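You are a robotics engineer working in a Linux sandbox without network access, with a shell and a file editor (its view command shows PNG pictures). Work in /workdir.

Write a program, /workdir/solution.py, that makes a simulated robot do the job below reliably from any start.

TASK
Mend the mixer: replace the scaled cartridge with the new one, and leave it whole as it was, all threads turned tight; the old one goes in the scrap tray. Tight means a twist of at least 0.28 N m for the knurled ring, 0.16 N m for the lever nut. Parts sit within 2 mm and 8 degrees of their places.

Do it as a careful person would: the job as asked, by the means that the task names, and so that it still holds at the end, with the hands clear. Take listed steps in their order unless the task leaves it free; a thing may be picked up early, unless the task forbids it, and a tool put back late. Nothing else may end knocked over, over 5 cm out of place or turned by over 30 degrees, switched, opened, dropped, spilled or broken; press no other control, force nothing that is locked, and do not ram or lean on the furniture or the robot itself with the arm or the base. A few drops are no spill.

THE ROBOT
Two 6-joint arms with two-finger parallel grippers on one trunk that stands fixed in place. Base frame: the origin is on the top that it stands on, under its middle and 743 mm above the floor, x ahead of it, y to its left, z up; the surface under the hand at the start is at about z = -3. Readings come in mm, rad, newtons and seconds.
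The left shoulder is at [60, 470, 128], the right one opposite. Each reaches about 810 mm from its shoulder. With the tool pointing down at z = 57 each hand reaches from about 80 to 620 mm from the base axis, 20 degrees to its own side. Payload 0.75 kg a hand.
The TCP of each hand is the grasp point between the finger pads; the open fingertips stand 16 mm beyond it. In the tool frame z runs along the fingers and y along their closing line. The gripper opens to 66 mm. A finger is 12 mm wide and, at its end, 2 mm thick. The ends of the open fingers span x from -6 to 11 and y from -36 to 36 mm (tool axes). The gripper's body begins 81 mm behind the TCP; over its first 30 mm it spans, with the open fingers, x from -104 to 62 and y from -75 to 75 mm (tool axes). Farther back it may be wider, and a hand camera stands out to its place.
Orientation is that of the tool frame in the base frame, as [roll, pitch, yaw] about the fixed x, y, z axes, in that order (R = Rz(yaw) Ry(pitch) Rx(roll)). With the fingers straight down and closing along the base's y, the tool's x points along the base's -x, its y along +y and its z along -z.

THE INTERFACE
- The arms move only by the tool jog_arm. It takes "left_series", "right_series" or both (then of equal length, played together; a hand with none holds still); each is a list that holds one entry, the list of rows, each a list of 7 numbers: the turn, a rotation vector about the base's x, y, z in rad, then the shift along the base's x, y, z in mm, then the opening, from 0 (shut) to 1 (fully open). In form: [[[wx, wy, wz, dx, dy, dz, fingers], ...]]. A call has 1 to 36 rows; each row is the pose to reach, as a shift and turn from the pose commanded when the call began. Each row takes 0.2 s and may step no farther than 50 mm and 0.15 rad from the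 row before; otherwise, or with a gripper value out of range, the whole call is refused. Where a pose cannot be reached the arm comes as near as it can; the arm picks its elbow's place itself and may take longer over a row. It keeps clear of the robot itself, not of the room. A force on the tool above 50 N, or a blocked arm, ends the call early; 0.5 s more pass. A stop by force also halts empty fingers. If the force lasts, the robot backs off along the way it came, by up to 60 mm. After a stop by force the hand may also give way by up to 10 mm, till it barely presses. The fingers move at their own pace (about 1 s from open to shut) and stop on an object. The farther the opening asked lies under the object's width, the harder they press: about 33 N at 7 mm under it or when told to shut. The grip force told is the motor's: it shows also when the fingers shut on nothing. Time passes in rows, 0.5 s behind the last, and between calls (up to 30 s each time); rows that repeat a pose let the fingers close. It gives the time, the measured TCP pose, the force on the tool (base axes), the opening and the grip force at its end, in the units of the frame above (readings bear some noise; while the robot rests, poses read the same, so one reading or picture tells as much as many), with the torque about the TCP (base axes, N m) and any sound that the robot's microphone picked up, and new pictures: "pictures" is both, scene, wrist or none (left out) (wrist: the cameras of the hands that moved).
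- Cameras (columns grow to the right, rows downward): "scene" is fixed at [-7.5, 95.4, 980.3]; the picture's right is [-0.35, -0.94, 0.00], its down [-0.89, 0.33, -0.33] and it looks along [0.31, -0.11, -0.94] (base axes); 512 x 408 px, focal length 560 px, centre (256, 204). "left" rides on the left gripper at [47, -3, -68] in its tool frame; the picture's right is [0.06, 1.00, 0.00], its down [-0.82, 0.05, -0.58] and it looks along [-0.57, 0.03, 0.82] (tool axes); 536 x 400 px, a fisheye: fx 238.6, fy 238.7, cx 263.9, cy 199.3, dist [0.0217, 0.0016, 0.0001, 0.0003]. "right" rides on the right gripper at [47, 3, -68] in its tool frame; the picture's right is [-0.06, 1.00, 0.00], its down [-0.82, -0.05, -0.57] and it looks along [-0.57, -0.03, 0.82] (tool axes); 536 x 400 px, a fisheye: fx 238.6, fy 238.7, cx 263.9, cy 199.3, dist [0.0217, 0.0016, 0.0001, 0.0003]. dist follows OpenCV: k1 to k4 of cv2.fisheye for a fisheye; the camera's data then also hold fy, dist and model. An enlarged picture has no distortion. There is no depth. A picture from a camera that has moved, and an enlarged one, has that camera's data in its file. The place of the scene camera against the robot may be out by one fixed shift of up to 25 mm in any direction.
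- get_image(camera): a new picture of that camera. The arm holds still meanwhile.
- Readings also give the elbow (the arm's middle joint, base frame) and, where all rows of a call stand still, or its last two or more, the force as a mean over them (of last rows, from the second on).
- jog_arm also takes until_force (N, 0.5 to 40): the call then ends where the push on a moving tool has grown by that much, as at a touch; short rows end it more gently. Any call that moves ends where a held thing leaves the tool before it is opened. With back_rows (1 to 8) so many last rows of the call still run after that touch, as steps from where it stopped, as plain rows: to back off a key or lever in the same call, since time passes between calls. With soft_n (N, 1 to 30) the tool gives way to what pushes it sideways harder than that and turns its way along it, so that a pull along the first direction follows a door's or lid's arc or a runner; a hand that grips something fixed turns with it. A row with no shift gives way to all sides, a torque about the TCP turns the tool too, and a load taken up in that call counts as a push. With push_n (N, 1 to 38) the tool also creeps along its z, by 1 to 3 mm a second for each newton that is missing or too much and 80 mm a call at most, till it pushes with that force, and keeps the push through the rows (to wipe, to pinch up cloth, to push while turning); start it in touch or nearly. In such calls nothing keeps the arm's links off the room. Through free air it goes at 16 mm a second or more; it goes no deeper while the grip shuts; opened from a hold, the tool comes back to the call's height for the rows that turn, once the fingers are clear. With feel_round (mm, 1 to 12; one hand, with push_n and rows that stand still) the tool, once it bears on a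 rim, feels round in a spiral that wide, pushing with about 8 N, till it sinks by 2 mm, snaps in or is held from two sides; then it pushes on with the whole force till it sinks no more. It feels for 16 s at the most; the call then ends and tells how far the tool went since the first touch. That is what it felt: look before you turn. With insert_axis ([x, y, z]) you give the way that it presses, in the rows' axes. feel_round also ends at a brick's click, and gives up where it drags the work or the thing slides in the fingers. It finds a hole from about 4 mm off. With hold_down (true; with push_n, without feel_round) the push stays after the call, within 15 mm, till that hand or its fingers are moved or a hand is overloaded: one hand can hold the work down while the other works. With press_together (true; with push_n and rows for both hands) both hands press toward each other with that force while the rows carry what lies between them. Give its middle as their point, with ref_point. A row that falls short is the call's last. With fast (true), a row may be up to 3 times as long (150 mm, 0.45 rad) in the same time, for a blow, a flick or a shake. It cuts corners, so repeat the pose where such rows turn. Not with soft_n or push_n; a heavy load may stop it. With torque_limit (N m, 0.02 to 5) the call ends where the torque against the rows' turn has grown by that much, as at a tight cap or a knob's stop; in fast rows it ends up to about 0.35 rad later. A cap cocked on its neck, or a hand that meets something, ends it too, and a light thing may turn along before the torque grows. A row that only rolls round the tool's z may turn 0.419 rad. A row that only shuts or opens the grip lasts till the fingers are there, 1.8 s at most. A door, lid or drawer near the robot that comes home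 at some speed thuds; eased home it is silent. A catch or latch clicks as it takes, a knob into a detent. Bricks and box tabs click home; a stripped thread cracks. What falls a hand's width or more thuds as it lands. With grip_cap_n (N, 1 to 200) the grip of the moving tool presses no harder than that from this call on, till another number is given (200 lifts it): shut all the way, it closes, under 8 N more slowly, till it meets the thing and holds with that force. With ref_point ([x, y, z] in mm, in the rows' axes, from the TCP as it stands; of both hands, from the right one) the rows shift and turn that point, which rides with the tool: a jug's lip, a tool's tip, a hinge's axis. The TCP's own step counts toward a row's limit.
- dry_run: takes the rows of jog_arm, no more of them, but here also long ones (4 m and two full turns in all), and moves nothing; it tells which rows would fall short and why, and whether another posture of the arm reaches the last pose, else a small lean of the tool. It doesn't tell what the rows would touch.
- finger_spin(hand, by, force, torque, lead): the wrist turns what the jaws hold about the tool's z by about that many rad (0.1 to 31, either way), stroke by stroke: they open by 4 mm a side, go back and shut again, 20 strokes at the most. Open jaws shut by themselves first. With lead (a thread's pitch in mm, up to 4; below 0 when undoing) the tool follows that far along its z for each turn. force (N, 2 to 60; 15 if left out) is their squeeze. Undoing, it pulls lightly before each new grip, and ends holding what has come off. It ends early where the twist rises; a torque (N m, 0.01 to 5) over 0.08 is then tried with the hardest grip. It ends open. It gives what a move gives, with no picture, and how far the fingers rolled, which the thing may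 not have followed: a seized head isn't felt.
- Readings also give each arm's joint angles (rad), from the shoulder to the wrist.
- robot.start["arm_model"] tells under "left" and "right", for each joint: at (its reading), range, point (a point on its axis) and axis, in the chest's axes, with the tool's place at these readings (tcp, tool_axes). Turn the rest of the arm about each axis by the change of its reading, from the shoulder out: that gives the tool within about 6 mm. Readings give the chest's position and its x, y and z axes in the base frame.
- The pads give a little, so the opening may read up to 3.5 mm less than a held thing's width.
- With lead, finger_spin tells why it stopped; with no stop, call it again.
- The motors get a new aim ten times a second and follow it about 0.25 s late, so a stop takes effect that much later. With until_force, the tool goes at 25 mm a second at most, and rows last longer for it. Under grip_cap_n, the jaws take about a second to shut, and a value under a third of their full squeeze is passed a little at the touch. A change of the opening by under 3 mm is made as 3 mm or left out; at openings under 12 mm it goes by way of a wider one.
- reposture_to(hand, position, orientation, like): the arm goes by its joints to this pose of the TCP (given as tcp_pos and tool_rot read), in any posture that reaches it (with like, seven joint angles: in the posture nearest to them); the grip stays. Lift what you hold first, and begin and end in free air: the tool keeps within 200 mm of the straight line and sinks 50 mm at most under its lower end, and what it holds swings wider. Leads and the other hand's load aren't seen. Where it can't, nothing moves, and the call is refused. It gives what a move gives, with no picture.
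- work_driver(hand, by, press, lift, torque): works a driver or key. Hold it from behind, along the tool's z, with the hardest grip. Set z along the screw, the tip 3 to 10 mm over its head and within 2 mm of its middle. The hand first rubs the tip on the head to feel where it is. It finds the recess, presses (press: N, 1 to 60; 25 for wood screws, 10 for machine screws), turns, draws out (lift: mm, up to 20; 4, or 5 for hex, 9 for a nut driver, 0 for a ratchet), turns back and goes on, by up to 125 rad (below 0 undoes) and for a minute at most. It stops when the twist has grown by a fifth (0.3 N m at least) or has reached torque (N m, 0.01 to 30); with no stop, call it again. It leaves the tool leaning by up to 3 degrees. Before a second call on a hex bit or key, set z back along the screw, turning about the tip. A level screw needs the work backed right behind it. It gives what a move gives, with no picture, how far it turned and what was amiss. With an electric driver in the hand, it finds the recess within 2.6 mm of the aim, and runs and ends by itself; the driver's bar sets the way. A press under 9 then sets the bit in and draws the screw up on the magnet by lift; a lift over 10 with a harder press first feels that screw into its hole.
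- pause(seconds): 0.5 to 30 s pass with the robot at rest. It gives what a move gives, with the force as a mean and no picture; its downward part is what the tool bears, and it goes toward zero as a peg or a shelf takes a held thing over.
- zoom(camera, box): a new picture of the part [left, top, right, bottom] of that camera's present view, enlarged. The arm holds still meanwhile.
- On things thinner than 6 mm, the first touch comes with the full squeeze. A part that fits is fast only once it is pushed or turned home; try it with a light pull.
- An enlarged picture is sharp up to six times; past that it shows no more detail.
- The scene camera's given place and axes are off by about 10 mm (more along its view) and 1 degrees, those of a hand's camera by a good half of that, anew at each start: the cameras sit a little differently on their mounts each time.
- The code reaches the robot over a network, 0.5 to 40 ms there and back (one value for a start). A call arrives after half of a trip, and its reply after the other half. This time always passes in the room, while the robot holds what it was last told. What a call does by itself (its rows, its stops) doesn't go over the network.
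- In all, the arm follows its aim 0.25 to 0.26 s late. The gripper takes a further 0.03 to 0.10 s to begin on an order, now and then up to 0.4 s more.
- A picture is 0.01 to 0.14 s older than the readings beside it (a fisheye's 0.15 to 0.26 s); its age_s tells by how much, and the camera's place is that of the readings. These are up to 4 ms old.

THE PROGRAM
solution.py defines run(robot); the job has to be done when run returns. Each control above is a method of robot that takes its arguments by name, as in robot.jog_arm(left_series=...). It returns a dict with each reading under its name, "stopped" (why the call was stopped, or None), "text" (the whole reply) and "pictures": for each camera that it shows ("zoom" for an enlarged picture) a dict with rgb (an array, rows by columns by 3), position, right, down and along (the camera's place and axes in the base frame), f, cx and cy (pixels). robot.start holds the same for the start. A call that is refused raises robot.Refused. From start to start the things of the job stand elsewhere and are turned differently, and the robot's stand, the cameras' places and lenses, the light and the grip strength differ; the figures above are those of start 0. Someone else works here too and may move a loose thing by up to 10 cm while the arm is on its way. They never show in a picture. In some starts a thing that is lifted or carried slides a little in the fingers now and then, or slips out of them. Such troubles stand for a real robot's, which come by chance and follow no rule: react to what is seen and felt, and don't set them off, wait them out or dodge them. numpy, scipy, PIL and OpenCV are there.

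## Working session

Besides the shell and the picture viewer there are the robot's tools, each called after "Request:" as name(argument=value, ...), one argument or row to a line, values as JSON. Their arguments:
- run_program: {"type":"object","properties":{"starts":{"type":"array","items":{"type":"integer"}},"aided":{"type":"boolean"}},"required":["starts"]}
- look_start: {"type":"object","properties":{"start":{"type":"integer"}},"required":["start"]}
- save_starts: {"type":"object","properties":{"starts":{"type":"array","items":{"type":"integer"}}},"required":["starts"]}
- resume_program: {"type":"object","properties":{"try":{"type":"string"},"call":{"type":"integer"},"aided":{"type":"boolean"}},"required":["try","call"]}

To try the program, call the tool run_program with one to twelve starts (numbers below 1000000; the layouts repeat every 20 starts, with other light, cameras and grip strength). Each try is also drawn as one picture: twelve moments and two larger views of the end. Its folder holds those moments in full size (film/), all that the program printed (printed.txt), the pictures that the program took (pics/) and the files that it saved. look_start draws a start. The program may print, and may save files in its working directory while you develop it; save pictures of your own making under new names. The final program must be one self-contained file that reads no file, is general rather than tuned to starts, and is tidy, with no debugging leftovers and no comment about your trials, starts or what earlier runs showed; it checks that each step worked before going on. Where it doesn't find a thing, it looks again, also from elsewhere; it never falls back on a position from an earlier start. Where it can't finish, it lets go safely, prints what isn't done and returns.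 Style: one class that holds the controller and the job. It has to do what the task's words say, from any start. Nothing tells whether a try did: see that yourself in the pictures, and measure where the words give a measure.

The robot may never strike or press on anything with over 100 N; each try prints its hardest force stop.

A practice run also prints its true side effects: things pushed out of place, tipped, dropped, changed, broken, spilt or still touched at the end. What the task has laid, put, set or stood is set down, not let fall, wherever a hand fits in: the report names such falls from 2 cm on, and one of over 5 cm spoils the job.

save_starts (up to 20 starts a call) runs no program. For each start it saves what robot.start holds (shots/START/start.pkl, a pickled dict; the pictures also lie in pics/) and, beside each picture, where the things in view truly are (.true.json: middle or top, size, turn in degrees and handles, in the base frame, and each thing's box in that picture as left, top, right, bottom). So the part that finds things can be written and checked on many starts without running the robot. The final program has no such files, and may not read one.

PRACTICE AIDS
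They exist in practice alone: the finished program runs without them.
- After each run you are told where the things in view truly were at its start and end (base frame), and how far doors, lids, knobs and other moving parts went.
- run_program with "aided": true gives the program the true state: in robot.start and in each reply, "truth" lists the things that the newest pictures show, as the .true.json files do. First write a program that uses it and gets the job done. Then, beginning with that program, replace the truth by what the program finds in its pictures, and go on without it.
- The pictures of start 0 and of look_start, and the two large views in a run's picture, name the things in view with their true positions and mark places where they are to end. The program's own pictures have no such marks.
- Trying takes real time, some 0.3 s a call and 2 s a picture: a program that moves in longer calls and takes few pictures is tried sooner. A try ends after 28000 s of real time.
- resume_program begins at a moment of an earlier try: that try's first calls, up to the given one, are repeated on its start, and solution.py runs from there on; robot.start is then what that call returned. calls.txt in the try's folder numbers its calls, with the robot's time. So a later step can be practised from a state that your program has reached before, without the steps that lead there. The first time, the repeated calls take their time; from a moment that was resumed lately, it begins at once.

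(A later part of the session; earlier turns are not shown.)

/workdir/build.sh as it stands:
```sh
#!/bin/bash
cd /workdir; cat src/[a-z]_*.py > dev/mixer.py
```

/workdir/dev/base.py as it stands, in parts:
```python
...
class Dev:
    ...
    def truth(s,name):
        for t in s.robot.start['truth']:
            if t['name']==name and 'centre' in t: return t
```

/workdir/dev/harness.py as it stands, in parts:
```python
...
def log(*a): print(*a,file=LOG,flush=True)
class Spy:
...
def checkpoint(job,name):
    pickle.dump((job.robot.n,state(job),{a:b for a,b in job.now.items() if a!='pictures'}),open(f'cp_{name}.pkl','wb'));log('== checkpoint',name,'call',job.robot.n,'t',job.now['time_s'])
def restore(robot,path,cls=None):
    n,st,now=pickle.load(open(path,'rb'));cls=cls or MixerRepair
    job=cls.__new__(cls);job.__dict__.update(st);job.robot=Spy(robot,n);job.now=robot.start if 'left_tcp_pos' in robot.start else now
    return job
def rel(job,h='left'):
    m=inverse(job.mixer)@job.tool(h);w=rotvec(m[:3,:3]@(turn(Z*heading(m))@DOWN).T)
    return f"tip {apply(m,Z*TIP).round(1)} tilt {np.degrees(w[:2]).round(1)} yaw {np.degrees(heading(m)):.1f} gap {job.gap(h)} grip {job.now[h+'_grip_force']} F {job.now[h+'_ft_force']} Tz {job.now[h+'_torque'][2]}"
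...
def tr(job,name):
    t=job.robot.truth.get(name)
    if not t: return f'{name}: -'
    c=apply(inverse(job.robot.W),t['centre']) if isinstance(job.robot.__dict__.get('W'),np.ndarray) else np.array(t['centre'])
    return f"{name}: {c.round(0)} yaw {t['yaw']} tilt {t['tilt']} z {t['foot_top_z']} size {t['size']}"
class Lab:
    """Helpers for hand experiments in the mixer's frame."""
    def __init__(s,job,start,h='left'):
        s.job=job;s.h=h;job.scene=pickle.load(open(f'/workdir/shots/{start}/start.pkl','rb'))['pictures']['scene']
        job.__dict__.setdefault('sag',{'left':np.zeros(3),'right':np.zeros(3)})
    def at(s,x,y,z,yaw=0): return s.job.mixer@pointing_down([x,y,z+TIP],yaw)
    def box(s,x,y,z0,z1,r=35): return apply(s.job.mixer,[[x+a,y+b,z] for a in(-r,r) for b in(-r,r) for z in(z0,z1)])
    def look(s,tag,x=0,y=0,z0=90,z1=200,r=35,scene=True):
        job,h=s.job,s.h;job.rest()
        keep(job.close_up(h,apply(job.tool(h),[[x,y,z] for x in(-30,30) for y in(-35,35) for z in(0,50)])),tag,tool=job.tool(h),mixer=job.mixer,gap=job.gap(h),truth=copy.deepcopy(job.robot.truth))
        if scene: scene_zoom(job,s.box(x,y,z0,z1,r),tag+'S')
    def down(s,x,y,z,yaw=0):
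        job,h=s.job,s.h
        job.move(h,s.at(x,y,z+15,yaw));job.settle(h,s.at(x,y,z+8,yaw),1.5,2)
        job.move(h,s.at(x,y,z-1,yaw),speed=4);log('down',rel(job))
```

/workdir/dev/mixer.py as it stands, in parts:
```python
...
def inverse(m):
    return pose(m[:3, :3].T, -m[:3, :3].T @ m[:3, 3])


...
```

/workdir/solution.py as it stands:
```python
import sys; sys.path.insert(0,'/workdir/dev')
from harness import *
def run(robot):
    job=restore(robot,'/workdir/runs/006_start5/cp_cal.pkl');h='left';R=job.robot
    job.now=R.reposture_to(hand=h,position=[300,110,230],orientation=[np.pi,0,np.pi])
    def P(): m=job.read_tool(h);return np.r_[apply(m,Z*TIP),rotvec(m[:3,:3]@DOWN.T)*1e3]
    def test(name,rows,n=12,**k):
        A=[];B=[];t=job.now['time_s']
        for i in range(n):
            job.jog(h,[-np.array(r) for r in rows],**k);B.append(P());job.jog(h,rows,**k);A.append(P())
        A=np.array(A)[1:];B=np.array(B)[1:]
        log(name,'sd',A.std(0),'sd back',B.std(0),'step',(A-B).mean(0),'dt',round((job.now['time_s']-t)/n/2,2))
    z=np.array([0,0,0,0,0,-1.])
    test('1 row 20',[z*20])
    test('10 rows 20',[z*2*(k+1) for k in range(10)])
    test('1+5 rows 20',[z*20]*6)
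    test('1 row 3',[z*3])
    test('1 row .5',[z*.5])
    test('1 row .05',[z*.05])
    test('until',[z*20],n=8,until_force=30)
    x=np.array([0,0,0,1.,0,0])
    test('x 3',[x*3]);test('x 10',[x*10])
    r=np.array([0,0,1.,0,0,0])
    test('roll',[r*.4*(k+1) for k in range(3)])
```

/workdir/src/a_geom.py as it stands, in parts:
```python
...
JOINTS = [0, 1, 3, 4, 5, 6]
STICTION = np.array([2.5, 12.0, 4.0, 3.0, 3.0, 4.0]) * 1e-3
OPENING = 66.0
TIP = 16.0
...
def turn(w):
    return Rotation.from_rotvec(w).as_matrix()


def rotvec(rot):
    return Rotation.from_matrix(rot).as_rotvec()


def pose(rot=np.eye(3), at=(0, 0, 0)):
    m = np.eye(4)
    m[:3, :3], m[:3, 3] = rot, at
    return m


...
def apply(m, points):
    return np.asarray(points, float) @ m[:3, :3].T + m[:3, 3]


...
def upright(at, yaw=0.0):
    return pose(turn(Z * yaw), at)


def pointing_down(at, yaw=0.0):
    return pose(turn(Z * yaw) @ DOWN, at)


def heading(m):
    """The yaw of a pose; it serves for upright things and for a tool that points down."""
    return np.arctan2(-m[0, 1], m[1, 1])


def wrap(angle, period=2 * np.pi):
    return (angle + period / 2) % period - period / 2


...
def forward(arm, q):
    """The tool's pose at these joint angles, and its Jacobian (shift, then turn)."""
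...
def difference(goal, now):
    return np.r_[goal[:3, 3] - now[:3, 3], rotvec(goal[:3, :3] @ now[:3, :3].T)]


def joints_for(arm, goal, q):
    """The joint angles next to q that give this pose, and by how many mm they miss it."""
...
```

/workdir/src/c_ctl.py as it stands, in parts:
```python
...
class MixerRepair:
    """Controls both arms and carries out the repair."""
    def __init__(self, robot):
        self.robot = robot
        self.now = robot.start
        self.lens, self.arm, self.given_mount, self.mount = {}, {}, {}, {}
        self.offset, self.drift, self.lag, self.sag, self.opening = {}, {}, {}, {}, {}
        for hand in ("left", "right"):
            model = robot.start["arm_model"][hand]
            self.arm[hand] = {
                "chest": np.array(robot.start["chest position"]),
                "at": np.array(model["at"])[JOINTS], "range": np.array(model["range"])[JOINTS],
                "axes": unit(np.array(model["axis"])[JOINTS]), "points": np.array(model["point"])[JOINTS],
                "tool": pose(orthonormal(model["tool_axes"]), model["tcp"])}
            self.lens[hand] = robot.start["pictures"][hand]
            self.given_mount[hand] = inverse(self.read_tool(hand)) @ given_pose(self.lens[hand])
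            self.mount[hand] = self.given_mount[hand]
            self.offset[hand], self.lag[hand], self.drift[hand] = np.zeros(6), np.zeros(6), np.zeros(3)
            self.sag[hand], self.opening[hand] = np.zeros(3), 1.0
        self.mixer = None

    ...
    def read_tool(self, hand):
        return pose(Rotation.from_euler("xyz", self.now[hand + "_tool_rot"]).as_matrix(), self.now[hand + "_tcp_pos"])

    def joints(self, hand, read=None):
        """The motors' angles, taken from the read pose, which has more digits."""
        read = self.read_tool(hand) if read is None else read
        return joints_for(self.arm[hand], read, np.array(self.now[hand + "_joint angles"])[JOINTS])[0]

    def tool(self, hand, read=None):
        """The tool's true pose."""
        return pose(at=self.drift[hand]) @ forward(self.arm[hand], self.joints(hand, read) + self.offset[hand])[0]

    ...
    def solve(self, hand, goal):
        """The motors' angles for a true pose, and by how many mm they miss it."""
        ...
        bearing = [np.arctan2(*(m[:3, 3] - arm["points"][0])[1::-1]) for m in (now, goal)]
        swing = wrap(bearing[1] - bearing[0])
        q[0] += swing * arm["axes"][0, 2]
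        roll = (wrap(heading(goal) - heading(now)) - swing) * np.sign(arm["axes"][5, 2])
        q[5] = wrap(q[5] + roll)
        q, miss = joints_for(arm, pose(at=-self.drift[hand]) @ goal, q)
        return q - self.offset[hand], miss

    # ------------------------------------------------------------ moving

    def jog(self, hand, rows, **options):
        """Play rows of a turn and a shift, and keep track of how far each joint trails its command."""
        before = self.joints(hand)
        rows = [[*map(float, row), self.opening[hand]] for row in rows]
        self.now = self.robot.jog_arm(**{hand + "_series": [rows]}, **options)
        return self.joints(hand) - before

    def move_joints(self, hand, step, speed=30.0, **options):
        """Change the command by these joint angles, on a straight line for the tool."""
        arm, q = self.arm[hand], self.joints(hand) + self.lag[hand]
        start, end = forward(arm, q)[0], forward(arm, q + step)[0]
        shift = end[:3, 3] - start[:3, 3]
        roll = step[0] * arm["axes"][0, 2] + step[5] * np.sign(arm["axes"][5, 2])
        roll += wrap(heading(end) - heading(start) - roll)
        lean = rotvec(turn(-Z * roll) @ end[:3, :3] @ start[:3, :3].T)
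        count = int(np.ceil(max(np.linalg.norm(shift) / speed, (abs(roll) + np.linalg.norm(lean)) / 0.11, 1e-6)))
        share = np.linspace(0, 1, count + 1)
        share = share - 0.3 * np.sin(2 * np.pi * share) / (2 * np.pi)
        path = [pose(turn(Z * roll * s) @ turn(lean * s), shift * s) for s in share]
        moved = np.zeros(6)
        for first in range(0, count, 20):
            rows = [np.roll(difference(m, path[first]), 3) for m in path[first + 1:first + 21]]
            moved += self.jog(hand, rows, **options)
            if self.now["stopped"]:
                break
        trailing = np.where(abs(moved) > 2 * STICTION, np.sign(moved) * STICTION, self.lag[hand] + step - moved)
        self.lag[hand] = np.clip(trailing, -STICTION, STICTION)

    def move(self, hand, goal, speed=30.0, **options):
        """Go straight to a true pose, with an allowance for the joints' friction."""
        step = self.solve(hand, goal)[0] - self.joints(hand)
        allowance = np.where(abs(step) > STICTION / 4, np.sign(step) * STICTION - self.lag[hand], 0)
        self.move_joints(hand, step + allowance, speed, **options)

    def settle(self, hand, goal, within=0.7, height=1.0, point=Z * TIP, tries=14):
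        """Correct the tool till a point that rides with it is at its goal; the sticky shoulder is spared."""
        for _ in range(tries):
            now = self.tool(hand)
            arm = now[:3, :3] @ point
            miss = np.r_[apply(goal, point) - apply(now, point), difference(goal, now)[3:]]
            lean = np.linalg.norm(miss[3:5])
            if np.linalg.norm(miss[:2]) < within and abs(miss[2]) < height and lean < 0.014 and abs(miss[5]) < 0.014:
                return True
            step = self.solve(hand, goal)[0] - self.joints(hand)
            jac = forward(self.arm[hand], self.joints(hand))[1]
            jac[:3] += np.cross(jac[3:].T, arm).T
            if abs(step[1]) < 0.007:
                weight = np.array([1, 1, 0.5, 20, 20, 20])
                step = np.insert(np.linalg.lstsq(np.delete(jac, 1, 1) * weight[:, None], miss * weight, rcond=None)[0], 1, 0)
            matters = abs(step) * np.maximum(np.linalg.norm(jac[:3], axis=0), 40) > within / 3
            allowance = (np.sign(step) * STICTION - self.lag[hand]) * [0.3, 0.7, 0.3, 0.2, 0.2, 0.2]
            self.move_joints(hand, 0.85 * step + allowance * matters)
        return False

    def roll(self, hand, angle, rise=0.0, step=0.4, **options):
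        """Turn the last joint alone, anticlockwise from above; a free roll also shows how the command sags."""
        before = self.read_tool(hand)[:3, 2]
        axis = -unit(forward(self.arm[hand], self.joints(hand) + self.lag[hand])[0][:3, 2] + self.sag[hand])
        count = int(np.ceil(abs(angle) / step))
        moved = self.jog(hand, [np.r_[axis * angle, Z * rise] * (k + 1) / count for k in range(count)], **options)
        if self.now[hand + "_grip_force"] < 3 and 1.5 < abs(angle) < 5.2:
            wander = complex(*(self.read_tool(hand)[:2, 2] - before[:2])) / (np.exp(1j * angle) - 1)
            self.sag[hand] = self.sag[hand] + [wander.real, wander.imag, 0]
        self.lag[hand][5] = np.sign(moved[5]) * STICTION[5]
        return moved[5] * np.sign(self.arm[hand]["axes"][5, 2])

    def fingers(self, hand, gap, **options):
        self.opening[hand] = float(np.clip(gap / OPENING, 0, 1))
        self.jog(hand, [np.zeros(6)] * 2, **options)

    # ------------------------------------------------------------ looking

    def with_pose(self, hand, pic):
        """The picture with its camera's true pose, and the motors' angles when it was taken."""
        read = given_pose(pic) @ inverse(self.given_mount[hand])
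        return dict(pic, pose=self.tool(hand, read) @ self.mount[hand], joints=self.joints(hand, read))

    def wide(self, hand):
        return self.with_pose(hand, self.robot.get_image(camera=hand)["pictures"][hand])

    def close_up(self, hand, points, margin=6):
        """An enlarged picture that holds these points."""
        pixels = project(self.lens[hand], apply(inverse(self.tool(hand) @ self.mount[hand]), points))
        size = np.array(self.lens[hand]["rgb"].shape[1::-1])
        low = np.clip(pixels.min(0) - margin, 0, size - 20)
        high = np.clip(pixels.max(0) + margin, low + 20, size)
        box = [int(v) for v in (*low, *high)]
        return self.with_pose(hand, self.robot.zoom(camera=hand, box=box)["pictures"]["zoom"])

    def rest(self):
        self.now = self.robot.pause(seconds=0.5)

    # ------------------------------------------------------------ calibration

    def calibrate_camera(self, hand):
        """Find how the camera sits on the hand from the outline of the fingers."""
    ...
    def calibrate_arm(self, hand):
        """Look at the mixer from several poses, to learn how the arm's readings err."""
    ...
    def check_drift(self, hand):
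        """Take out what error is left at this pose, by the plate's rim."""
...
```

```bash
cd /workdir && grep -v '^  \[' runs/015_start5/log.txt | cut -c1-250
```

```text
1 row 20 sd [0.99 0.72 1.46 2.11 1.73 0.73] sd back [0.77 0.69 1.51 2.3  1.48 0.7 ] step [  1.19  -1.65 -16.6   -2.82  -1.91   0.23] dt 0.71
10 rows 20 sd [0.2  0.28 0.98 1.34 1.44 0.03] sd back [0.15 0.17 0.64 0.98 0.77 0.02] step [  0.88  -1.33 -19.58  -0.18  -0.18   0.  ] dt 2.5
1+5 rows 20 sd [0.36 0.6  1.17 2.14 1.42 0.69] sd back [0.47 0.65 1.28 2.1  1.5  0.71] step [  0.87  -1.35 -18.56  -1.09  -0.37  -0.26] dt 1.7
1 row 3 sd [0.29 0.42 0.95 2.19 1.19 0.67] sd back [0.2  0.53 1.13 2.47 1.59 0.83] step [ 0.47 -0.74  0.13 -3.   -2.18  0.14] dt 0.7
1 row .5 sd [0.08 0.05 0.4  0.77 0.39 0.39] sd back [0.09 0.04 0.38 0.89 0.45 0.45] step [-0.02 -0.01 -0.08  0.18 -0.09 -0.09] dt 0.7
1 row .05 sd [0.05 0.09 0.29 0.48 0.   0.  ] sd back [0.05 0.1  0.3  0.5  0.   0.  ] step [-0.01  0.02 -0.03  0.09  0.   -0.  ] dt 0.7
until sd [0.22 0.32 1.3  1.68 1.41 0.1 ] sd back [0.17 0.42 1.41 1.75 1.38 0.81] step [  1.05  -1.57 -18.91  -0.85  -0.3   -1.59] dt 1.3
x 3 sd [0.68 0.24 0.25 1.08 0.89 0.47] sd back [0.73 0.37 0.27 1.14 0.96 0.41] step [ 0.14  0.09  0.08  0.27  0.18 -0.11] dt 0.7
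x 10 sd [0.52 0.59 1.42 2.5  1.72 0.42] sd back [0.56 0.82 1.51 1.88 1.44 0.66] step [ 5.98  1.74  3.5  -6.55 -4.07  1.73] dt 0.7
roll sd [0.43 0.28 0.55 1.04 1.52 2.24] sd back [0.41 0.39 0.46 1.32 2.02 3.03] step [  -0.3    -0.05    0.09    8.41   -7.87 1184.91] dt 1.12
```

```bash
cd /workdir && python3 - <<'EOF'
s=open('solution.py').read()
s=s[:s.index("    test('1 row 20'")]+'''    x=np.array([0,0,0,1.,0,0]);y=np.array([0,0,0,0,1.,0])
    for name,prof in (('lin3',[1/3,2/3,1]),('ease4',[.55,.85,.96,1]),('lin8',np.arange(1,9)/8),('ease8',1-(1-np.arange(1,9)/8)**2)):
        test('x10 '+name,[x*10*p for p in prof]);test('y6 '+name,[y*6*p for p in prof]);test('z15 '+name,[z*15*p for p in prof])
'''
open('solution.py','w').write(s)
EOF
```

```text
(no output)
```

Request:
resume_program(
  try="006_start5",
  call=35,
)

```text
start 5: the program ran to its end; ended at 516 s after 289 calls; force stops 0; side effects: none; picture: runs/016_start5/film.png
truly, at the start (base frame, mm): new cartridge middle [273.0, -53.0, 42.0], turned -56.0 degrees; mixer lever middle [288.0, 76.0, 139.0], turned -85.0 degrees; dome cover middle [321.0, 79.0, 117.0], turned -85.0 degrees; lever nut middle [321.0, 79.0, 153.0], turned 29.0 degrees; scrap tray top [459.0, -159.0, 3.0], turned -158.0 degrees; leaflet middle [547.0, 210.0, 131.0], turned -84.0 degrees; scrap tray middle [459.0, -159.0, 14.0], turned -158.0 degrees
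truly, at the end (base frame, mm): new cartridge middle [273.0, -53.0, 42.0], turned -56.0 degrees; mixer lever middle [288.0, 76.0, 139.0], turned -85.0 degrees; dome cover middle [321.0, 79.0, 117.0], turned -85.0 degrees; lever nut middle [321.0, 79.0, 153.0], turned 29.0 degrees; scrap tray top [459.0, -159.0, 3.0], turned -158.0 degrees; leaflet middle [547.0, 210.0, 131.0], turned -84.0 degrees; scrap tray middle [459.0, -159.0, 14.0], turned -158.0 degrees
```

```bash
cd /workdir && grep -v '^  \[' runs/016_start5/log.txt | cut -c1-250
```

```text
x10 lin3 sd [0.6  0.61 1.09 1.47 0.97 0.71] sd back [0.47 0.26 0.8  1.05 1.   0.8 ] step [ 5.52  1.48  3.5  -6.72 -4.64 -0.41] dt 1.1
y6 lin3 sd [0.41 0.41 0.8  1.92 1.43 0.5 ] sd back [0.45 0.48 0.76 1.56 1.15 0.53] step [-0.56  1.31 -2.84  6.    3.73 -0.23] dt 1.1
z15 lin3 sd [0.3  0.27 0.91 2.   1.37 0.49] sd back [0.25 0.33 0.69 1.75 0.88 0.43] step [  0.93  -1.42 -11.88  -3.54  -2.27   0.04] dt 1.1
x10 ease4 sd [0.41 0.51 0.97 1.67 1.27 0.5 ] sd back [0.39 0.3  0.49 1.   0.58 0.01] step [ 5.31  1.38  3.56 -6.53 -4.38 -1.48] dt 1.3
y6 ease4 sd [0.33 0.42 0.67 1.22 0.96 0.43] sd back [0.21 0.32 0.86 1.27 0.86 0.49] step [-0.49  1.6  -3.49  6.55  5.   -0.08] dt 1.3
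z15 ease4 sd [0.22 0.38 0.76 1.5  1.16 0.53] sd back [0.33 0.43 1.25 2.38 1.43 0.48] step [  0.89  -1.33 -12.73  -3.09  -1.81   0.27] dt 1.3
x10 lin8 sd [0.53 0.65 1.15 2.23 1.35 0.5 ] sd back [0.6  0.58 0.77 1.46 1.24 0.76] step [ 5.05  1.17  3.46 -7.26 -4.29 -1.16] dt 2.1
y6 lin8 sd [0.41 0.38 0.67 1.6  1.28 0.49] sd back [0.33 0.28 0.78 1.42 0.95 0.44] step [-0.5   1.24 -2.98  6.46  4.27 -0.37] dt 2.1
z15 lin8 sd [0.15 0.27 1.16 1.62 0.86 0.52] sd back [0.22 0.27 1.16 1.82 1.27 0.56] step [  0.87  -1.39 -12.16  -2.91  -1.55  -0.01] dt 2.1
x10 ease8 sd [0.44 0.49 0.77 1.8  1.04 0.4 ] sd back [0.38 0.38 0.68 1.29 1.27 0.3 ] step [ 5.59  1.33  3.94 -7.53 -5.21 -1.89] dt 2.1
y6 ease8 sd [0.41 0.32 1.07 1.83 1.4  0.45] sd back [0.31 0.36 0.55 1.34 0.83 0.53] step [-0.34  1.61 -3.36  6.36  4.    0.24] dt 2.1
z15 ease8 sd [0.18 0.32 0.62 1.54 1.14 0.45] sd back [0.21 0.25 1.   1.73 1.04 0.33] step [  0.82  -1.26 -12.61  -1.91  -1.73  -0.08] dt 2.11
```

```bash
cd /workdir && cp src/c_ctl.py dev/c_ctl_old.py && python3 - <<'EOF'
s=open('src/c_ctl.py').read()
a=s.index('    # ------------------------------------------------------------ moving')
b=s.index('    # ------------------------------------------------------------ looking')
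new='''    # ------------------------------------------------------------ moving

    def dead_band(self, hand, q):
        """How far ahead of each joint its command rests, and by how much more it must lead to move it."""
        reach = abs(forward(self.arm[hand], q)[1][2])
        sag = np.array([0, 5.6 - 0.051 * reach[1], -0.03 * reach[2], 0, 0, 0])
        play = np.array([3, 0.03 * reach[1] - 1, 0.028 * reach[2], 2, 2, 4])
        return sag / 1000 + self.extra_sag[hand], np.maximum(play / 1000 + self.extra_play[hand], 0)

    def jog(self, hand, rows, **options):
        """Play rows of a turn and a shift, and keep track of the commanded pose."""
        rows = [[*map(float, row), self.opening[hand]] for row in rows]
        self.now = self.robot.jog_arm(**{hand + "_series": [rows]}, **options)
        aim = self.aim[hand]
        self.aim[hand] = pose(turn(rows[-1][:3]) @ aim[:3, :3], aim[:3, 3] + rows[-1][3:6])
        if self.now["stopped"]:
            q = self.joints(hand)
            self.aim[hand] = forward(self.arm[hand], q + self.dead_band(hand, q)[0])[0]

    def follow(self, hand, path, free=True, **options):
        """Lead the joints through these angles; in free air, learn their dead bands from what is left over."""
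        held, side, aims = self.joints(hand), np.zeros(6), []
        for q in path:
            moving = abs(q - held) > 0.001
            side, held = np.where(moving, np.sign(q - held), side), np.where(moving, q, held)
            sag, play = self.dead_band(hand, held)
            aims.append(forward(self.arm[hand], held + sag + side * play)[0])
        first = difference(aims[0], self.aim[hand])
        count = int(max(np.linalg.norm(first[:3]) / 48, np.linalg.norm(first[3:]) / 0.145)) + 1
        aims[:0] = [pose(turn(-first[3:] * k / count) @ aims[0][:3, :3], aims[0][:3, 3] - first[:3] * k / count)
                    for k in range(count - 1, 0, -1)]
        for k in range(0, len(aims), 30):
            self.jog(hand, [np.roll(difference(m, self.aim[hand]), 3) for m in aims[k:k + 30]], **options)
            if self.now["stopped"]:
                return False
        if free:
            left = np.clip(held - self.joints(hand), -0.012, 0.012)
            self.extra_sag[hand] = self.extra_sag[hand] + 0.4 * left
            self.extra_play[hand] = np.clip(self.extra_play[hand] + 0.15 * left * side, -0.006, 0.01)
        return True

    def move(self, hand, goal, speed=28.0, free=True, **options):
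        """Go straight to a true pose, by so many mm a row at the most."""
        arm, start, q = self.arm[hand], self.tool(hand), self.joints(hand)
        step = self.solve(hand, goal)[0] - q
        roll = step[0] * arm["axes"][0, 2] + step[5] * np.sign(arm["axes"][5, 2])
        roll += wrap(heading(goal) - heading(start) - roll)
        lean = rotvec(turn(-Z * roll) @ goal[:3, :3] @ start[:3, :3].T)
        shift = goal[:3, 3] - start[:3, 3]
        count = 3 + int(1.3 * max(np.linalg.norm(shift) / speed, (abs(roll) + np.linalg.norm(lean)) / 0.11))
        share, path = np.linspace(0, 1, count + 1)[1:], []
        for s in share - 0.25 * np.sin(2 * np.pi * share) / (2 * np.pi):
            between = pose(turn(Z * roll * s) @ turn(lean * s) @ start[:3, :3], start[:3, 3] + shift * s - self.drift[hand])
            q = joints_for(arm, between, q + self.offset[hand])[0] - self.offset[hand]
            path.append(q)
        return self.follow(hand, path, free, **options)

    def settle(self, hand, goal, within=0.5, height=1.0, point=Z * TIP, tries=14):
        """Correct the tool till a point that rides with it is at its goal, with as few joints as will do."""
        limits = np.array([within, within, height, 0.012, 0.012, 0.014])

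        def excess(miss):
            return max(np.linalg.norm(part) for part in np.split(miss / limits, [2, 3, 5]))
        for _ in range(tries):
            now, q = self.tool(hand), self.joints(hand)
            miss = np.r_[apply(goal, point) - apply(now, point), difference(goal, now)[3:]]
            if excess(miss) < 1:
                return True
            jac = forward(self.arm[hand], q + self.offset[hand])[1]
            jac[:3] += np.cross(jac[3:].T, now[:3, :3] @ point).T
            for used in ([3, 4, 5], [0, 3, 4, 5], [0, 2, 3, 4, 5], [0, 1, 2, 3, 4, 5]):
                step = np.zeros(6)
                step[used] = np.linalg.lstsq(jac[:, used] / limits[:, None], miss / limits, rcond=None)[0]
                if excess(miss - jac @ step) < 0.75:
                    break
            self.follow(hand, [q + step * s for s in (0.6, 0.9, 1)])
        return False

    def roll(self, hand, angle, rise=0.0, step=0.4, **options):
        """Turn the last joint alone, anticlockwise as seen from above; gives how far it went."""
        before, count = self.joints(hand)[5], int(np.ceil(abs(angle) / step))
        row = np.r_[-self.aim[hand][:3, 2] * angle, Z * rise] / count
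        self.jog(hand, [row * (k + 1) for k in range(count)], **options)
        return (self.joints(hand)[5] - before) * np.sign(self.arm[hand]["axes"][5, 2])

    def fingers(self, hand, gap, **options):
        self.opening[hand] = float(np.clip(gap / OPENING, 0, 1))
        self.jog(hand, [np.zeros(6)] * 2, **options)

'''
s=s[:a]+new+s[b:]
s=s.replace("self.offset, self.drift, self.lag, self.sag, self.opening = {}, {}, {}, {}, {}","self.offset, self.drift, self.aim, self.extra_sag, self.extra_play, self.opening = {}, {}, {}, {}, {}, {}")
s=s.replace("""            self.offset[hand], self.lag[hand], self.drift[hand] = np.zeros(6), np.zeros(6), np.zeros(3)
            self.sag[hand], self.opening[hand] = np.zeros(3), 1.0
""","""            self.offset[hand], self.drift[hand], self.opening[hand] = np.zeros(6), np.zeros(3), 1.0
            self.extra_sag[hand], self.extra_play[hand] = np.zeros(6), np.zeros(6)
            read = self.read_tool(hand)
            self.aim[hand] = pointing_down(read[:3, 3] + 4 * Z, np.round(heading(read), 1))
""")
open('src/c_ctl.py','w').write(s)
s=open('src/a_geom.py').read()
s=s.replace("STICTION = np.array([2.5, 12.0, 4.0, 3.0, 3.0, 4.0]) * 1e-3\n","")
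open('src/a_geom.py','w').write(s)
s=open('dev/harness.py').read()
s=s.replace("        job.__dict__.setdefault('sag',{'left':np.zeros(3),'right':np.zeros(3)})\n","")
s+='''
def truth_mixer(job):
    t=job.robot.truth['dome cover'];return upright([t['centre'][0],t['centre'][1],t['foot_top_z'][0]-108],np.radians(t['yaw']+90))
'''
open('dev/harness.py','w').write(s)
EOF
./build.sh; cat runs/006_start5/solution.py | head -30
cat > solution.py <<'EOF'
import sys; sys.path.insert(0,'/workdir/dev')
from harness import *
def run(robot):
    job=MixerRepair(Spy(robot));h='left';R=job.robot
    job.mixer=truth_mixer(job)
    job.calibrate_camera(h);log(job.calibrate_arm(h),job.offset[h]*57.3,job.extra_sag[h]*1e3,job.extra_play[h]*1e3)
    checkpoint(job,'cal')
    def at(x,y,z,yaw=0): return job.mixer@pointing_down([x,y,z+TIP],yaw)
    rng=np.random.default_rng(0)
    for i in range(12):
        p=np.r_[rng.normal(size=2)*(5,40)[i%3==0],200]
        job.move(h,at(*p));e0=difference(job.tool(h),at(*p))[:3];n=R.n;ok=job.settle(h,at(*p));n=R.n-n
        job.move(h,at(*p[:2],185),speed=4);e=apply(job.tool(h),Z*TIP)-apply(at(*p[:2],185),Z*TIP)
        log(ok,'first',e0,'tries',n,'descent err',e,job.extra_sag[h]*1e3,job.extra_play[h]*1e3)
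    log(rel(job));job.roll(h,-3);log(rel(job));job.roll(h,3);log(rel(job))
EOF
```

```text
import sys; sys.path.insert(0,'/workdir/dev')
from harness import *
def run(robot):
    job=MixerRepair(Spy(robot));h='left';job.scene=robot.start['pictures']['scene']
    t=job.robot.truth['dome cover'];job.mixer=upright([*t['centre'][:2],t['foot_top_z'][0]-108],np.radians(t['yaw']+90));W=job.mixer
    t0=time.time()
    log(job.calibrate_camera(h),job.mount[h][:3,3],time.time()-t0)
    f=job.fit_arm
    def g(*a):
        f(*a);log(len(a[1]),np.degrees(job.offset[h]),job.mount[h][:3,3],job.mixer[:3,3]-W[:3,3],np.degrees(heading(job.mixer)-heading(W)).round(1))
    job.fit_arm=g
    log(job.calibrate_arm(h),time.time()-t0)
    checkpoint(job,'cal')
    rng=np.random.default_rng(0)
    for i in range(10):
        goal=job.mixer@pointing_down([*rng.uniform(-15,15,2),rng.uniform(190,230)],rng.uniform(-.5,.5))
        job.move(h,goal);e=difference(goal,job.tool(h));n=job.robot.n
        ok=job.settle(h,goal);n=job.robot.n-n;e2=difference(goal,job.tool(h))
        job.drift[h]=np.zeros(3);ok2=job.check_drift(h)
        log('after move',e[:3],np.degrees(e[3:]),'settle',ok,n,e2[:3],np.degrees(e2[3:]),'drift',ok2,job.drift[h])
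    log(time.time()-t0)
```

Request:
run_program(
  starts=[5,6],
  aided=true,
)

```text
start 5: the program ran to its end; ended at 156 s after 120 calls; force stops 0; side effects: none; picture: runs/017_start5/film.png
truly, at the start (base frame, mm): new cartridge middle [273.0, -53.0, 42.0], turned -56.0 degrees; mixer lever middle [288.0, 76.0, 139.0], turned -85.0 degrees; dome cover middle [321.0, 79.0, 117.0], turned -85.0 degrees; lever nut middle [321.0, 79.0, 153.0], turned 29.0 degrees; scrap tray top [459.0, -159.0, 3.0], turned -158.0 degrees; leaflet middle [547.0, 210.0, 131.0], turned -84.0 degrees; scrap tray middle [459.0, -159.0, 14.0], turned -158.0 degrees
truly, at the end (base frame, mm): new cartridge middle [273.0, -53.0, 42.0], turned -56.0 degrees; mixer lever middle [288.0, 76.0, 139.0], turned -85.0 degrees; dome cover middle [321.0, 79.0, 117.0], turned -85.0 degrees; lever nut middle [321.0, 79.0, 153.0], turned 29.0 degrees; scrap tray top [459.0, -159.0, 3.0], turned -158.0 degrees; leaflet middle [547.0, 210.0, 131.0], turned -84.0 degrees; scrap tray middle [459.0, -159.0, 14.0], turned -158.0 degrees

start 6: the program ran to its end; ended at 122 s after 86 calls; force stops 0; side effects: none; picture: runs/017_start6/film.png
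truly, at the start (base frame, mm): new cartridge middle [172.0, -131.0, 41.0], turned -110.0 degrees; mixer lever middle [202.0, 122.0, 139.0], turned -83.0 degrees; dome cover middle [235.0, 126.0, 117.0], turned -83.0 degrees; lever nut middle [235.0, 126.0, 152.0], turned -83.0 degrees; scrap tray top [335.0, -112.0, 2.0], turned -92.0 degrees; scrap tray middle [335.0, -112.0, 13.0], turned -92.0 degrees; leaflet middle [552.0, 114.0, 131.0], turned -81.0 degrees
truly, at the end (base frame, mm): new cartridge middle [172.0, -131.0, 41.0], turned -110.0 degrees; mixer lever middle [202.0, 122.0, 139.0], turned -83.0 degrees; dome cover middle [235.0, 126.0, 117.0], turned -83.0 degrees; lever nut middle [235.0, 126.0, 152.0], turned -83.0 degrees; scrap tray top [335.0, -112.0, 2.0], turned -92.0 degrees; scrap tray middle [335.0, -112.0, 13.0], turned -92.0 degrees; leaflet middle [552.0, 114.0, 131.0], turned -81.0 degrees
```

```bash
cd /workdir && cat runs/017_start*/log.txt | cut -c1-250
```

```text
True [-0.   -0.16 -0.35  3.38 -1.53 -1.67] [-1.13  6.74 -2.42  0.95 -0.68  3.52] [ 0.8   2.54  2.14 -0.94  0.97  1.45]
== checkpoint cal call 35 t 46.3
True first [ 0.31 -0.05 -0.41] tries 0 descent err [-0.82  0.45  1.14] [-1.14  9.47 -5.87  0.42  1.88  3.45] [ 0.87  1.96  1.99 -1.14  1.39  0.15]
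True first [ 1.47 -0.38  0.74] tries 4 descent err [-1.14  0.31 -1.81] [ 0.11  9.03 -0.94 -1.44 -1.81  2.02] [ 0.3   2.03 -1.89 -0.15 -1.77 -0.98]
True first [ 0.6  -0.43 -2.02] tries 2 descent err [0.06 0.53 1.13] [ 0.18  6.92  3.74  0.1  -5.74  2.19] [ 0.08  2.97 -1.36 -0.56 -0.07 -1.08]
True first [ 0.61  1.14 -3.43] tries 8 descent err [ 0.5  -1.07  0.79] [ 1.09  6.28  4.89 -1.34 -7.59  6.04] [-0.33  3.49  1.69 -1.79  1.9  -2.02]
True first [ 0.9  -1.06 -3.72] tries 3 descent err [-0.84  0.74  0.33] [-0.36  4.92  2.67 -2.14 -5.13  1.17] [-0.32  1.08 -1.91 -2.11  0.02 -1.74]
True first [-0.84  0.03  0.32] tries 6 descent err [ 0.09 -0.66  3.83] [-0.34  7.94  6.69 -2.26 -8.33  2.97] [-0.14 -0.03  1.68 -1.39  1.86 -2.09]
True first [-0.   -0.46 -2.78] tries 7 descent err [ 0.82  0.53 -2.98] [-0.82  5.12  3.66 -0.37 -4.85  2.07] [-0.17  1.14  0.36 -0.02  2.07 -0.79]
True first [ 0.78  1.54 -1.79] tries 4 descent err [-0.1  -0.84 -1.26] [ 1.55  5.35  3.19 -1.01 -1.35  2.63] [-0.91  1.19 -1.23 -0.7  -0.09 -0.74]
False first [-2.5  -0.58 -2.86] tries 14 descent err [ 0.92 -0.08  1.29] [-0.43  7.38  2.09  0.19 -4.12  4.07] [-0.08  1.5  -1.98  0.11 -1.01 -1.5 ]
True first [ 0.93 -0.53 -0.13] tries 4 descent err [ 0.58 -0.37  1.54] [ 0.2   8.19  2.4  -0.12 -5.31  2.54] [-0.23  1.38 -1.41 -0.39 -0.8  -2.12]
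True first [-0.1   0.41 -4.1 ] tries 4 descent err [-0.41 -0.74  0.34] [-1.95  8.81  0.77 -0.75 -3.    1.42] [ 0.29  2.28 -0.98 -0.87  0.32 -2.28]
True first [ 0.43 -1.01 -1.86] tries 3 descent err [-0.59  0.62  0.69] [-2.03  4.67  3.85 -1.59 -5.62  2.6 ] [ 0.31  0.33 -3.15 -1.36 -1.62 -2.42]
tip [ -3.9   2.4 185.7] tilt [-0.1 -0. ] yaw -0.2 gap 65.7 grip 0.1 F [5.5, -9.7, 2.6] Tz 0.03
tip [ -3.5   4.4 184.5] tilt [ 0.5 -0.1] yaw -171.5 gap 65.7 grip 0.1 F [3.2, -5.7, -0.2] Tz 0.0
tip [ -3.3   3.4 185.4] tilt [ 0.  -0.1] yaw -0.4 gap 65.7 grip 0.1 F [6.3, -9.3, 2.2] Tz -0.01
True [-0.01 -0.04  0.19  1.85  0.44  1.14] [-0.81  3.4   2.62  0.39 -3.63  1.4 ] [-0.57  0.69 -0.79  0.87  2.12 -0.26]
== checkpoint cal call 35 t 47.3
True first [ 0.87  0.14 -0.51] tries 1 descent err [ 0.23  0.04 -0.79] [ 1.33  3.83  0.75 -1.64 -0.35  2.79] [-0.82  0.98 -0.82  1.48  2.05 -0.63]
True first [ 1.02 -0.02  0.65] tries 3 descent err [-0.13 -0.28 -0.4 ] [-0.18  2.79  1.02  1.23 -1.94  3.57] [-0.7   0.45 -0.98  1.13  1.72 -0.73]
True first [0.29 0.42 0.69] tries 0 descent err [-0.39  0.16 -0.12] [ 0.32  4.76 -1.09  0.44  0.03  5.55] [-0.51  0.34 -1.36  1.06  1.4   0.01]
True first [0.53 0.56 0.37] tries 3 descent err [ 0.2  -0.09  0.8 ] [ 2.46  7.19 -3.14 -2.64  2.86  6.7 ] [-0.51 -0.11 -0.78  1.57  1.97  0.69]
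True first [ 0.54 -0.63  0.48] tries 3 descent err [-0.16  0.3   0.08] [ 0.65  4.29  1.53  1.81 -2.14  4.16] [-0.6  -0.68 -1.68  1.04  1.47  0.31]
True first [-0.45 -0.69 -0.93] tries 1 descent err [ 0.14 -0.16  0.79] [ 0.87  4.79 -0.5   0.17  0.39  4.35] [-0.75 -0.9   0.18  0.91  3.4  -1.03]
True first [ 0.15 -0.1   0.17] tries 0 descent err [-0.77 -0.29  0.29] [ 0.56  4.39  0.68 -0.06 -0.62  4.11] [-0.86 -0.7  -0.36  0.41  2.67 -1.08]
True first [0.22 0.05 0.36] tries 0 descent err [ 0.07  0.32 -1.64] [-0.35  4.9  -1.69  2.15  1.76  2.63] [-0.52 -0.51 -1.48  0.31  1.64 -0.52]
True first [-0.54 -0.66 -0.21] tries 1 descent err [0.28 0.01 0.68] [-1.02  3.81  1.3   1.29 -1.57  1.71] [-0.21 -0.13 -1.44  0.57  1.64 -0.12]
True first [ 0.49  0.6  -0.21] tries 4 descent err [ 0.45 -0.5   0.99] [ 1.88  4.11  2.14 -0.84 -0.35  5.88] [-0.61 -0.48 -1.26  1.48  1.42 -1.82]
True first [-0.18  0.58 -0.65] tries 7 descent err [-0.86 -0.2  -1.33] [-0.05  4.42 -0.52  0.32  0.75  1.83] [-0.53  0.11 -1.58  1.18  1.39 -1.3 ]
True first [ 0.83  0.46 -0.93] tries 2 descent err [ 0.08 -0.5   1.16] [-0.16  4.17  0.76  0.82  0.13  1.96] [-0.4   0.07 -1.47  0.91  1.07 -1.12]
tip [ -3.3   1.3 186.2] tilt [-0.1 -0.2] yaw -0.1 gap 66.0 grip 0.0 F [-0.4, 0.1, 3.3] Tz 0.0
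tip [ -4.4   2.7 182.7] tilt [0.6 0.4] yaw -171.6 gap 66.0 grip 0.1 F [-0.3, 0.1, 1.1] Tz 0.01
tip [ -3.4   1.1 182.5] tilt [0.2 0.2] yaw -0.7 gap 66.0 grip 0.0 F [-0.5, 0.4, -0.2] Tz -0.03
```

```bash
cd /workdir && cat > /tmp/p.py <<'EOF'
import sys,pickle;sys.path.insert(0,'/workdir/dev')
from mixer import *
np.set_printoptions(precision=2,suppress=True,linewidth=200)
E,T,Q,QC=pickle.load(open('/tmp/lag.pkl','rb'))
arms,D=pickle.load(open('runs/014_start5/data.pkl','rb'));arm=arms['left']
dq=np.vstack([np.zeros(6),np.diff(Q,axis=0)])*1e3
P=np.array([c[:3,3] for c,_ in D]);t=np.array([n['time_s'] for _,n in D])
step=np.r_[0,np.linalg.norm(np.diff(P,axis=0),axis=1)];dt=np.r_[0,np.diff(t)]
r=np.hypot(P[:,0]-60,P[:,1]-470)
res=(E[:,0]-np.sign(dq[:,0])*3.5)*r/1000
ok=(abs(dq[:,0])>2)&(np.arange(len(P))<288)&(step<50)
for lo,hi in((0.01,2.5),(2.5,6),(6,12),(12,50)):
    for rows in (0,1):
        m=ok&(step>lo)&(step<hi)&((dt>1)==rows);print(lo,hi,rows,m.sum(),(res*np.sign(dq[:,0]))[m].mean().round(2),res[m].std().round(2))
m=ok[1:]&ok[:-1];print('autocorr',np.corrcoef(res[1:][m],res[:-1][m])[0,1])
print(np.round(res[ok],1))
EOF
python3 /tmp/p.py
```

```text
0.01 2.5 0 15 -0.2 0.95
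0.01 2.5 1 6 0.41 0.67
2.5 6 0 45 0.15 1.03
2.5 6 1 11 -0.24 0.87
6 12 0 31 -0.11 0.85
6 12 1 23 -0.09 1.04
12 50 0 29 0.12 0.93
12 50 1 12 -0.44 1.55
autocorr 0.43399675020189293
[-0.1 -0.5 -0.4 -0.4  0.5 -1.2  0.3  0.8  2.  -0.6 -1.5  0.2 -1.2 -1.2 -0.6 -3.5 -0.9  0.3 -0.   0.6  0.  -1.   0.6 -0.2  0.3  1.5  1.1 -0.1  0.8 -0.4  1.1  0.9 -0.7  1.5 -0.   1.4  0.5  1.1  0.1
  0.6 -0.3  1.4 -2.  -0.8 -0.4  0.3 -0.9 -0.7  0.1  1.5  1.7 -0.5  0.  -1.2 -1.8 -0.3 -0.2  0.3 -0.5  0.6  0.3  0.7 -0.3 -0.3  0.3  0.7 -0.1 -0.4 -1.5 -0.  -0.4 -1.   0.4 -1.7 -1.1 -0.1 -0.5  1.1
  0.6 -0.2  0.1 -0.5 -0.1 -0.4  0.3 -2.1  1.1 -0.5  0.3 -0.2 -0.7  1.2  0.2 -2.  -1.   0.2  0.1 -1.7 -0.9 -2.   0.5 -1.4 -1.7 -1.5 -1.2 -1.9 -0.9 -1.8 -0.1  2.   1.8  1.1  1.3  0.2  0.8  1.5  1.2
 -0.6 -2.3 -1.4 -0.8  0.2 -0.3 -0.4  0.2 -0.8 -0.6 -0.1 -0.3  0.8  1.3 -0.4  0.4  0.3  0.9  0.3  0.8  2.1  1.1  1.4  1.7  1.8  0.1 -0.5 -0.1 -0.1  0.4 -1.1 -0.8 -2.4 -2.  -1.6 -0.8 -0.9  0.   0.1
  1.1 -0.1  0.3  1.6 -0.4  2.  -1.5 -0.6 -0.2 -0.1 -1.  -0.6  0.1 -1.1 -0.6 -0.1  1.1]
```

```bash
cd /workdir && cat > solution.py <<'EOF'
import sys; sys.path.insert(0,'/workdir/dev')
from harness import *
def run(robot):
    job=restore(robot,'/workdir/runs/017_start5/cp_cal.pkl');h='left';R=job.robot
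    job.move(h,job.mixer@pointing_down([0,0,230]))
    arm=job.arm[h]
    def go(dq,n=1,**k):
        q=joints_for(arm,job.aim[h],job.joints(h))[0]
        job.jog(h,[np.roll(difference(forward(arm,q+dq*(i+1)/n)[0],job.aim[h]),3) for i in range(n)],**k)
    e=np.eye(6)/1000
    for j,sg in((0,1),(4,1)):
      for st,n in((.2,1),(.6,1),(1.5,1),(3,1),(3,6),(3,15)):
        sg=-sg
        go(e[j]*15*sg,3);Q=[job.joints(h)]
        for i in range(14): go(e[j]*st*sg,n);Q.append(job.joints(h))
        d=np.diff(Q,axis=0)*1e3
        log('joint',j,'step',st,'rows',n,(d[:,j]*sg).round(1),'others sd',d.std(0).round(1))
    for i in range(3):
        Q=[job.read_tool(h)]
        job.jog(h,[np.zeros(6)]*10,push_n=2);log(job.now['text'][:0],difference(job.read_tool(h),Q[0])*[1,1,1,1e3,1e3,1e3])
        job.jog(h,[[0,0,0,0,0,25]]);
EOF
```

```text
(no output)
```

Request:
resume_program(
  try="017_start5",
  call=35,
)

```text
start 5: the program ran to its end; ended at 296 s after 187 calls; force stops 0; side effects: none; picture: runs/018_start5/film.png
truly, at the start (base frame, mm): new cartridge middle [273.0, -53.0, 42.0], turned -56.0 degrees; mixer lever middle [288.0, 76.0, 139.0], turned -85.0 degrees; dome cover middle [321.0, 79.0, 117.0], turned -85.0 degrees; lever nut middle [321.0, 79.0, 153.0], turned 29.0 degrees; scrap tray top [459.0, -159.0, 3.0], turned -158.0 degrees; leaflet middle [547.0, 210.0, 131.0], turned -84.0 degrees; scrap tray middle [459.0, -159.0, 14.0], turned -158.0 degrees
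truly, at the end (base frame, mm): new cartridge middle [273.0, -53.0, 42.0], turned -56.0 degrees; mixer lever middle [288.0, 76.0, 139.0], turned -85.0 degrees; dome cover middle [321.0, 79.0, 117.0], turned -85.0 degrees; lever nut middle [321.0, 79.0, 153.0], turned 29.0 degrees; scrap tray top [459.0, -159.0, 3.0], turned -158.0 degrees; leaflet middle [547.0, 210.0, 131.0], turned -84.0 degrees; scrap tray middle [459.0, -159.0, 14.0], turned -158.0 degrees
```

```bash
cd /workdir && cat runs/018_start*/log.txt | cut -c1-350
```

```text
joint 0 step 0.2 rows 1 [ 0.2 -0.   1.1 -0.   1.2 -0.  -0.1  0.5 -0.  -0.   2.5 -0.  -0.   0.2] others sd [0.7 0.5 0.9 0.2 1.1 0.8]
joint 0 step 0.6 rows 1 [0.  2.3 0.1 0.  2.4 1.4 1.  0.2 2.2 0.  0.  0.9 0.  0. ] others sd [0.9 0.7 1.2 0.3 1.  0.9]
joint 0 step 1.5 rows 1 [-0.   3.  -0.   1.9  0.3  2.5  2.2  0.8  1.8 -0.4  4.   2.5  3.7  0.5] others sd [1.4 0.7 1.  0.4 0.6 1.4]
joint 0 step 3 rows 1 [3.4 1.6 4.2 2.9 7.1 2.9 2.3 1.1 3.5 3.  2.4 1.8 2.5 4.1] others sd [1.4 1.2 2.2 1.8 2.3 1.3]
joint 0 step 3 rows 6 [2.6 2.3 1.8 4.6 4.4 0.5 5.8 2.1 2.6 2.8 3.6 0.7 1.7 4.5] others sd [1.5 1.4 2.6 1.  2.1 1.6]
joint 0 step 3 rows 15 [3.9 1.6 2.2 3.6 0.8 4.7 5.6 0.3 4.3 2.6 3.2 1.8 4.1 3.4] others sd [1.5 1.  3.  0.6 3.2 0.9]
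joint 4 step 0.2 rows 1 [ 9.8 -0.  -0.   0.   3.3 -0.  -0.   1.1 -0.  -0.  -0.  -0.  -0.  -0. ] others sd [0.6 0.4 0.7 0.8 2.6 0.6]
joint 4 step 0.6 rows 1 [ 1.6 -0.5  0.  -3.2  1.8  0.   0.   0.  -2.   0.   0.   0.   0.   8.1] others sd [0.4 0.6 1.  0.6 2.5 0.1]
joint 4 step 1.5 rows 1 [-0.  -2.8  5.8  5.3 -0.4 -0.   8.1  2.1 -0.  -0.   1.7 -0.3 -0.  -0. ] others sd [0.2 0.8 1.5 0.6 2.9 0.1]
joint 4 step 3 rows 1 [19.7  0.   0.  -2.1  0.2  8.9  0.   2.1  0.3  7.3 -0.5  0.  15.7 -0.3] others sd [0.3 0.9 1.7 1.8 6.5 0.4]
joint 4 step 3 rows 6 [ 9.   1.2 -0.3 11.5 -3.3 12.8 -1.6 -7.3  2.1 -0.2 12.4 -0.7  4.5  3.3] others sd [0.4 0.6 3.7 0.5 6.  0.9]
joint 4 step 3 rows 15 [-0.3 10.9  2.5 -0.7  5.1  1.1  2.8  3.3  0.2  7.3  4.8  1.   2.3 -0.7] others sd [0.2 1.  3.4 0.5 3.2 0.8]
  [217] jog_arm {'push_n': 2} stopped: None | 
 [  0.5   -0.5  -14.9    6.71   3.6   -2.86]
  [219] jog_arm {'push_n': 2} stopped: None | 
 [  0.8   -1.2  -16.7    8.53   5.76  -2.81]
  [221] jog_arm {'push_n': 2} stopped: None | 
 [  1.6   -1.8  -17.     8.62   4.76  -1.81]
```

```bash
cd /workdir && sed -i 's/self.extra_sag\[hand\] + 0.4 \* left/self.extra_sag[hand] + 0.25 * left/; s/self.extra_play\[hand\] + 0.15 \* left/self.extra_play[hand] + 0.08 * left/' src/c_ctl.py && ./build.sh && cat >> dev/harness.py <<'EOF'
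def tipz(job,h='left'): return apply(inverse(job.mixer)@job.tool(h),Z*TIP)[2]
def unscrew(L,z,width,pitch,name):
    job,h,at=L.job,L.h,L.at
    job.move(h,at(0,0,z+25));job.roll(h,-3.5);job.fingers(h,width+14);job.settle(h,at(0,0,z+25,-3.5),1,3);job.move(h,at(0,0,z,-3.5),speed=8)
    for i in range(8):
        n=job.robot.n;ok=job.settle(h,at(0,0,z,-3.5),0.8,1.3);n=job.robot.n-n
        job.fingers(h,0,grip_cap_n=200);z0=tipz(job);log('grip',ok,n,rel(job),job.now['time_s'])
        job.move(h,pose(at=Z*1.5)@job.tool(h),free=False)
        a=job.roll(h,4.9,pitch*4.9/6.28);z1=tipz(job);log('turned',round(a,2),rel(job))
        job.move(h,pose(at=Z*6)@job.tool(h),free=False);log('pull',round(tipz(job)-z1,1),round(tipz(job)-z0,1),rel(job))
        if tipz(job)-z0>4.5: return True
        job.move(h,job.tool(h),free=False);job.fingers(h,width+12);job.roll(h,-a);z+=pitch*4.9/6.28
EOF
cat > solution.py <<'EOF'
import sys; sys.path.insert(0,'/workdir/dev')
from harness import *
def run(robot):
    job=restore(robot,'/workdir/runs/017_start5/cp_cal.pkl');h='left';R=job.robot
    L=Lab(job,5);at,look,down=L.at,L.look,L.down
    def park(x,y,z,g):
        job.move(h,at(0,0,200));job.move(h,at(x,y,200));down(x,y,z);job.fingers(h,g);job.move(h,at(x,y,60));job.move(h,at(x,y,200));job.fingers(h,66);job.move(h,at(0,0,180));job.check_drift(h)
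    def take(z):
        job.settle(h,at(0,0,z+25),1,3);job.move(h,at(0,0,z),speed=8);job.settle(h,at(0,0,z),.7,1.3);job.fingers(h,0);log('grip',rel(job));job.move(h,at(0,0,175),speed=6)
    job.move(h,at(0,0,180));job.check_drift(h)
    unscrew(L,150.5,24,1,'nut');job.move(h,at(0,0,180,1.4),speed=5);job.roll(h,-1.4);look('nut');log(tr(job,'lever nut'),rel(job))
    park(20,130,4,50);take(134);look('lever');park(-40,200,4,66);take(112);look('dome');park(-80,130,4,66)
    unscrew(L,111,41,1.5,'ring');job.move(h,at(0,0,175,1.4),speed=5);job.roll(h,-1.4);look('ring');log(tr(job,'knurled ring'),rel(job))
    checkpoint(job,'ringoff')
    job.move(h,at(0,0,200));job.move(h,at(60,190,200));down(60,190,10);job.fingers(h,60);job.move(h,at(60,190,60));look('ringpark',60,190,0,50);log(tr(job,'knurled ring'))
    job.move(h,at(60,190,200));job.fingers(h,66);job.move(h,at(0,0,170));job.check_drift(h);look('old')
    job.move(h,at(0,0,135));look('old2')
    checkpoint(job,'old')
EOF
```

```text
(no output)
```

Request:
resume_program(
  try="017_start5",
  call=35,
  aided=true,
)

```text
start 5: the program ran to its end; ended at 299 s after 179 calls; force stops 0; side effects: none; picture: runs/019_start5/film.png
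truly, at the start (base frame, mm): new cartridge middle [273.0, -53.0, 42.0], turned -56.0 degrees; mixer lever middle [288.0, 76.0, 139.0], turned -85.0 degrees; dome cover middle [321.0, 79.0, 117.0], turned -85.0 degrees; lever nut middle [321.0, 79.0, 153.0], turned 29.0 degrees; scrap tray top [459.0, -159.0, 3.0], turned -158.0 degrees; leaflet middle [547.0, 210.0, 131.0], turned -84.0 degrees; scrap tray middle [459.0, -159.0, 14.0], turned -158.0 degrees
truly, at the end (base frame, mm): new cartridge middle [273.0, -53.0, 42.0], turned -56.0 degrees; mixer lever middle [230.0, 274.0, 9.0], turned -85.0 degrees; knurled ring middle [361.0, 275.0, 8.0], turned -8.0 degrees; dome cover middle [228.0, 204.0, 9.0], turned -85.0 degrees; lever nut middle [327.0, 212.0, 6.0], turned -92.0 degrees; scaled cartridge middle [321.0, 79.0, 112.0], turned -85.0 degrees; scrap tray top [459.0, -159.0, 3.0], turned -158.0 degrees; leaflet middle [547.0, 210.0, 131.0], turned -84.0 degrees; scrap tray middle [459.0, -159.0, 14.0], turned -158.0 degrees
```

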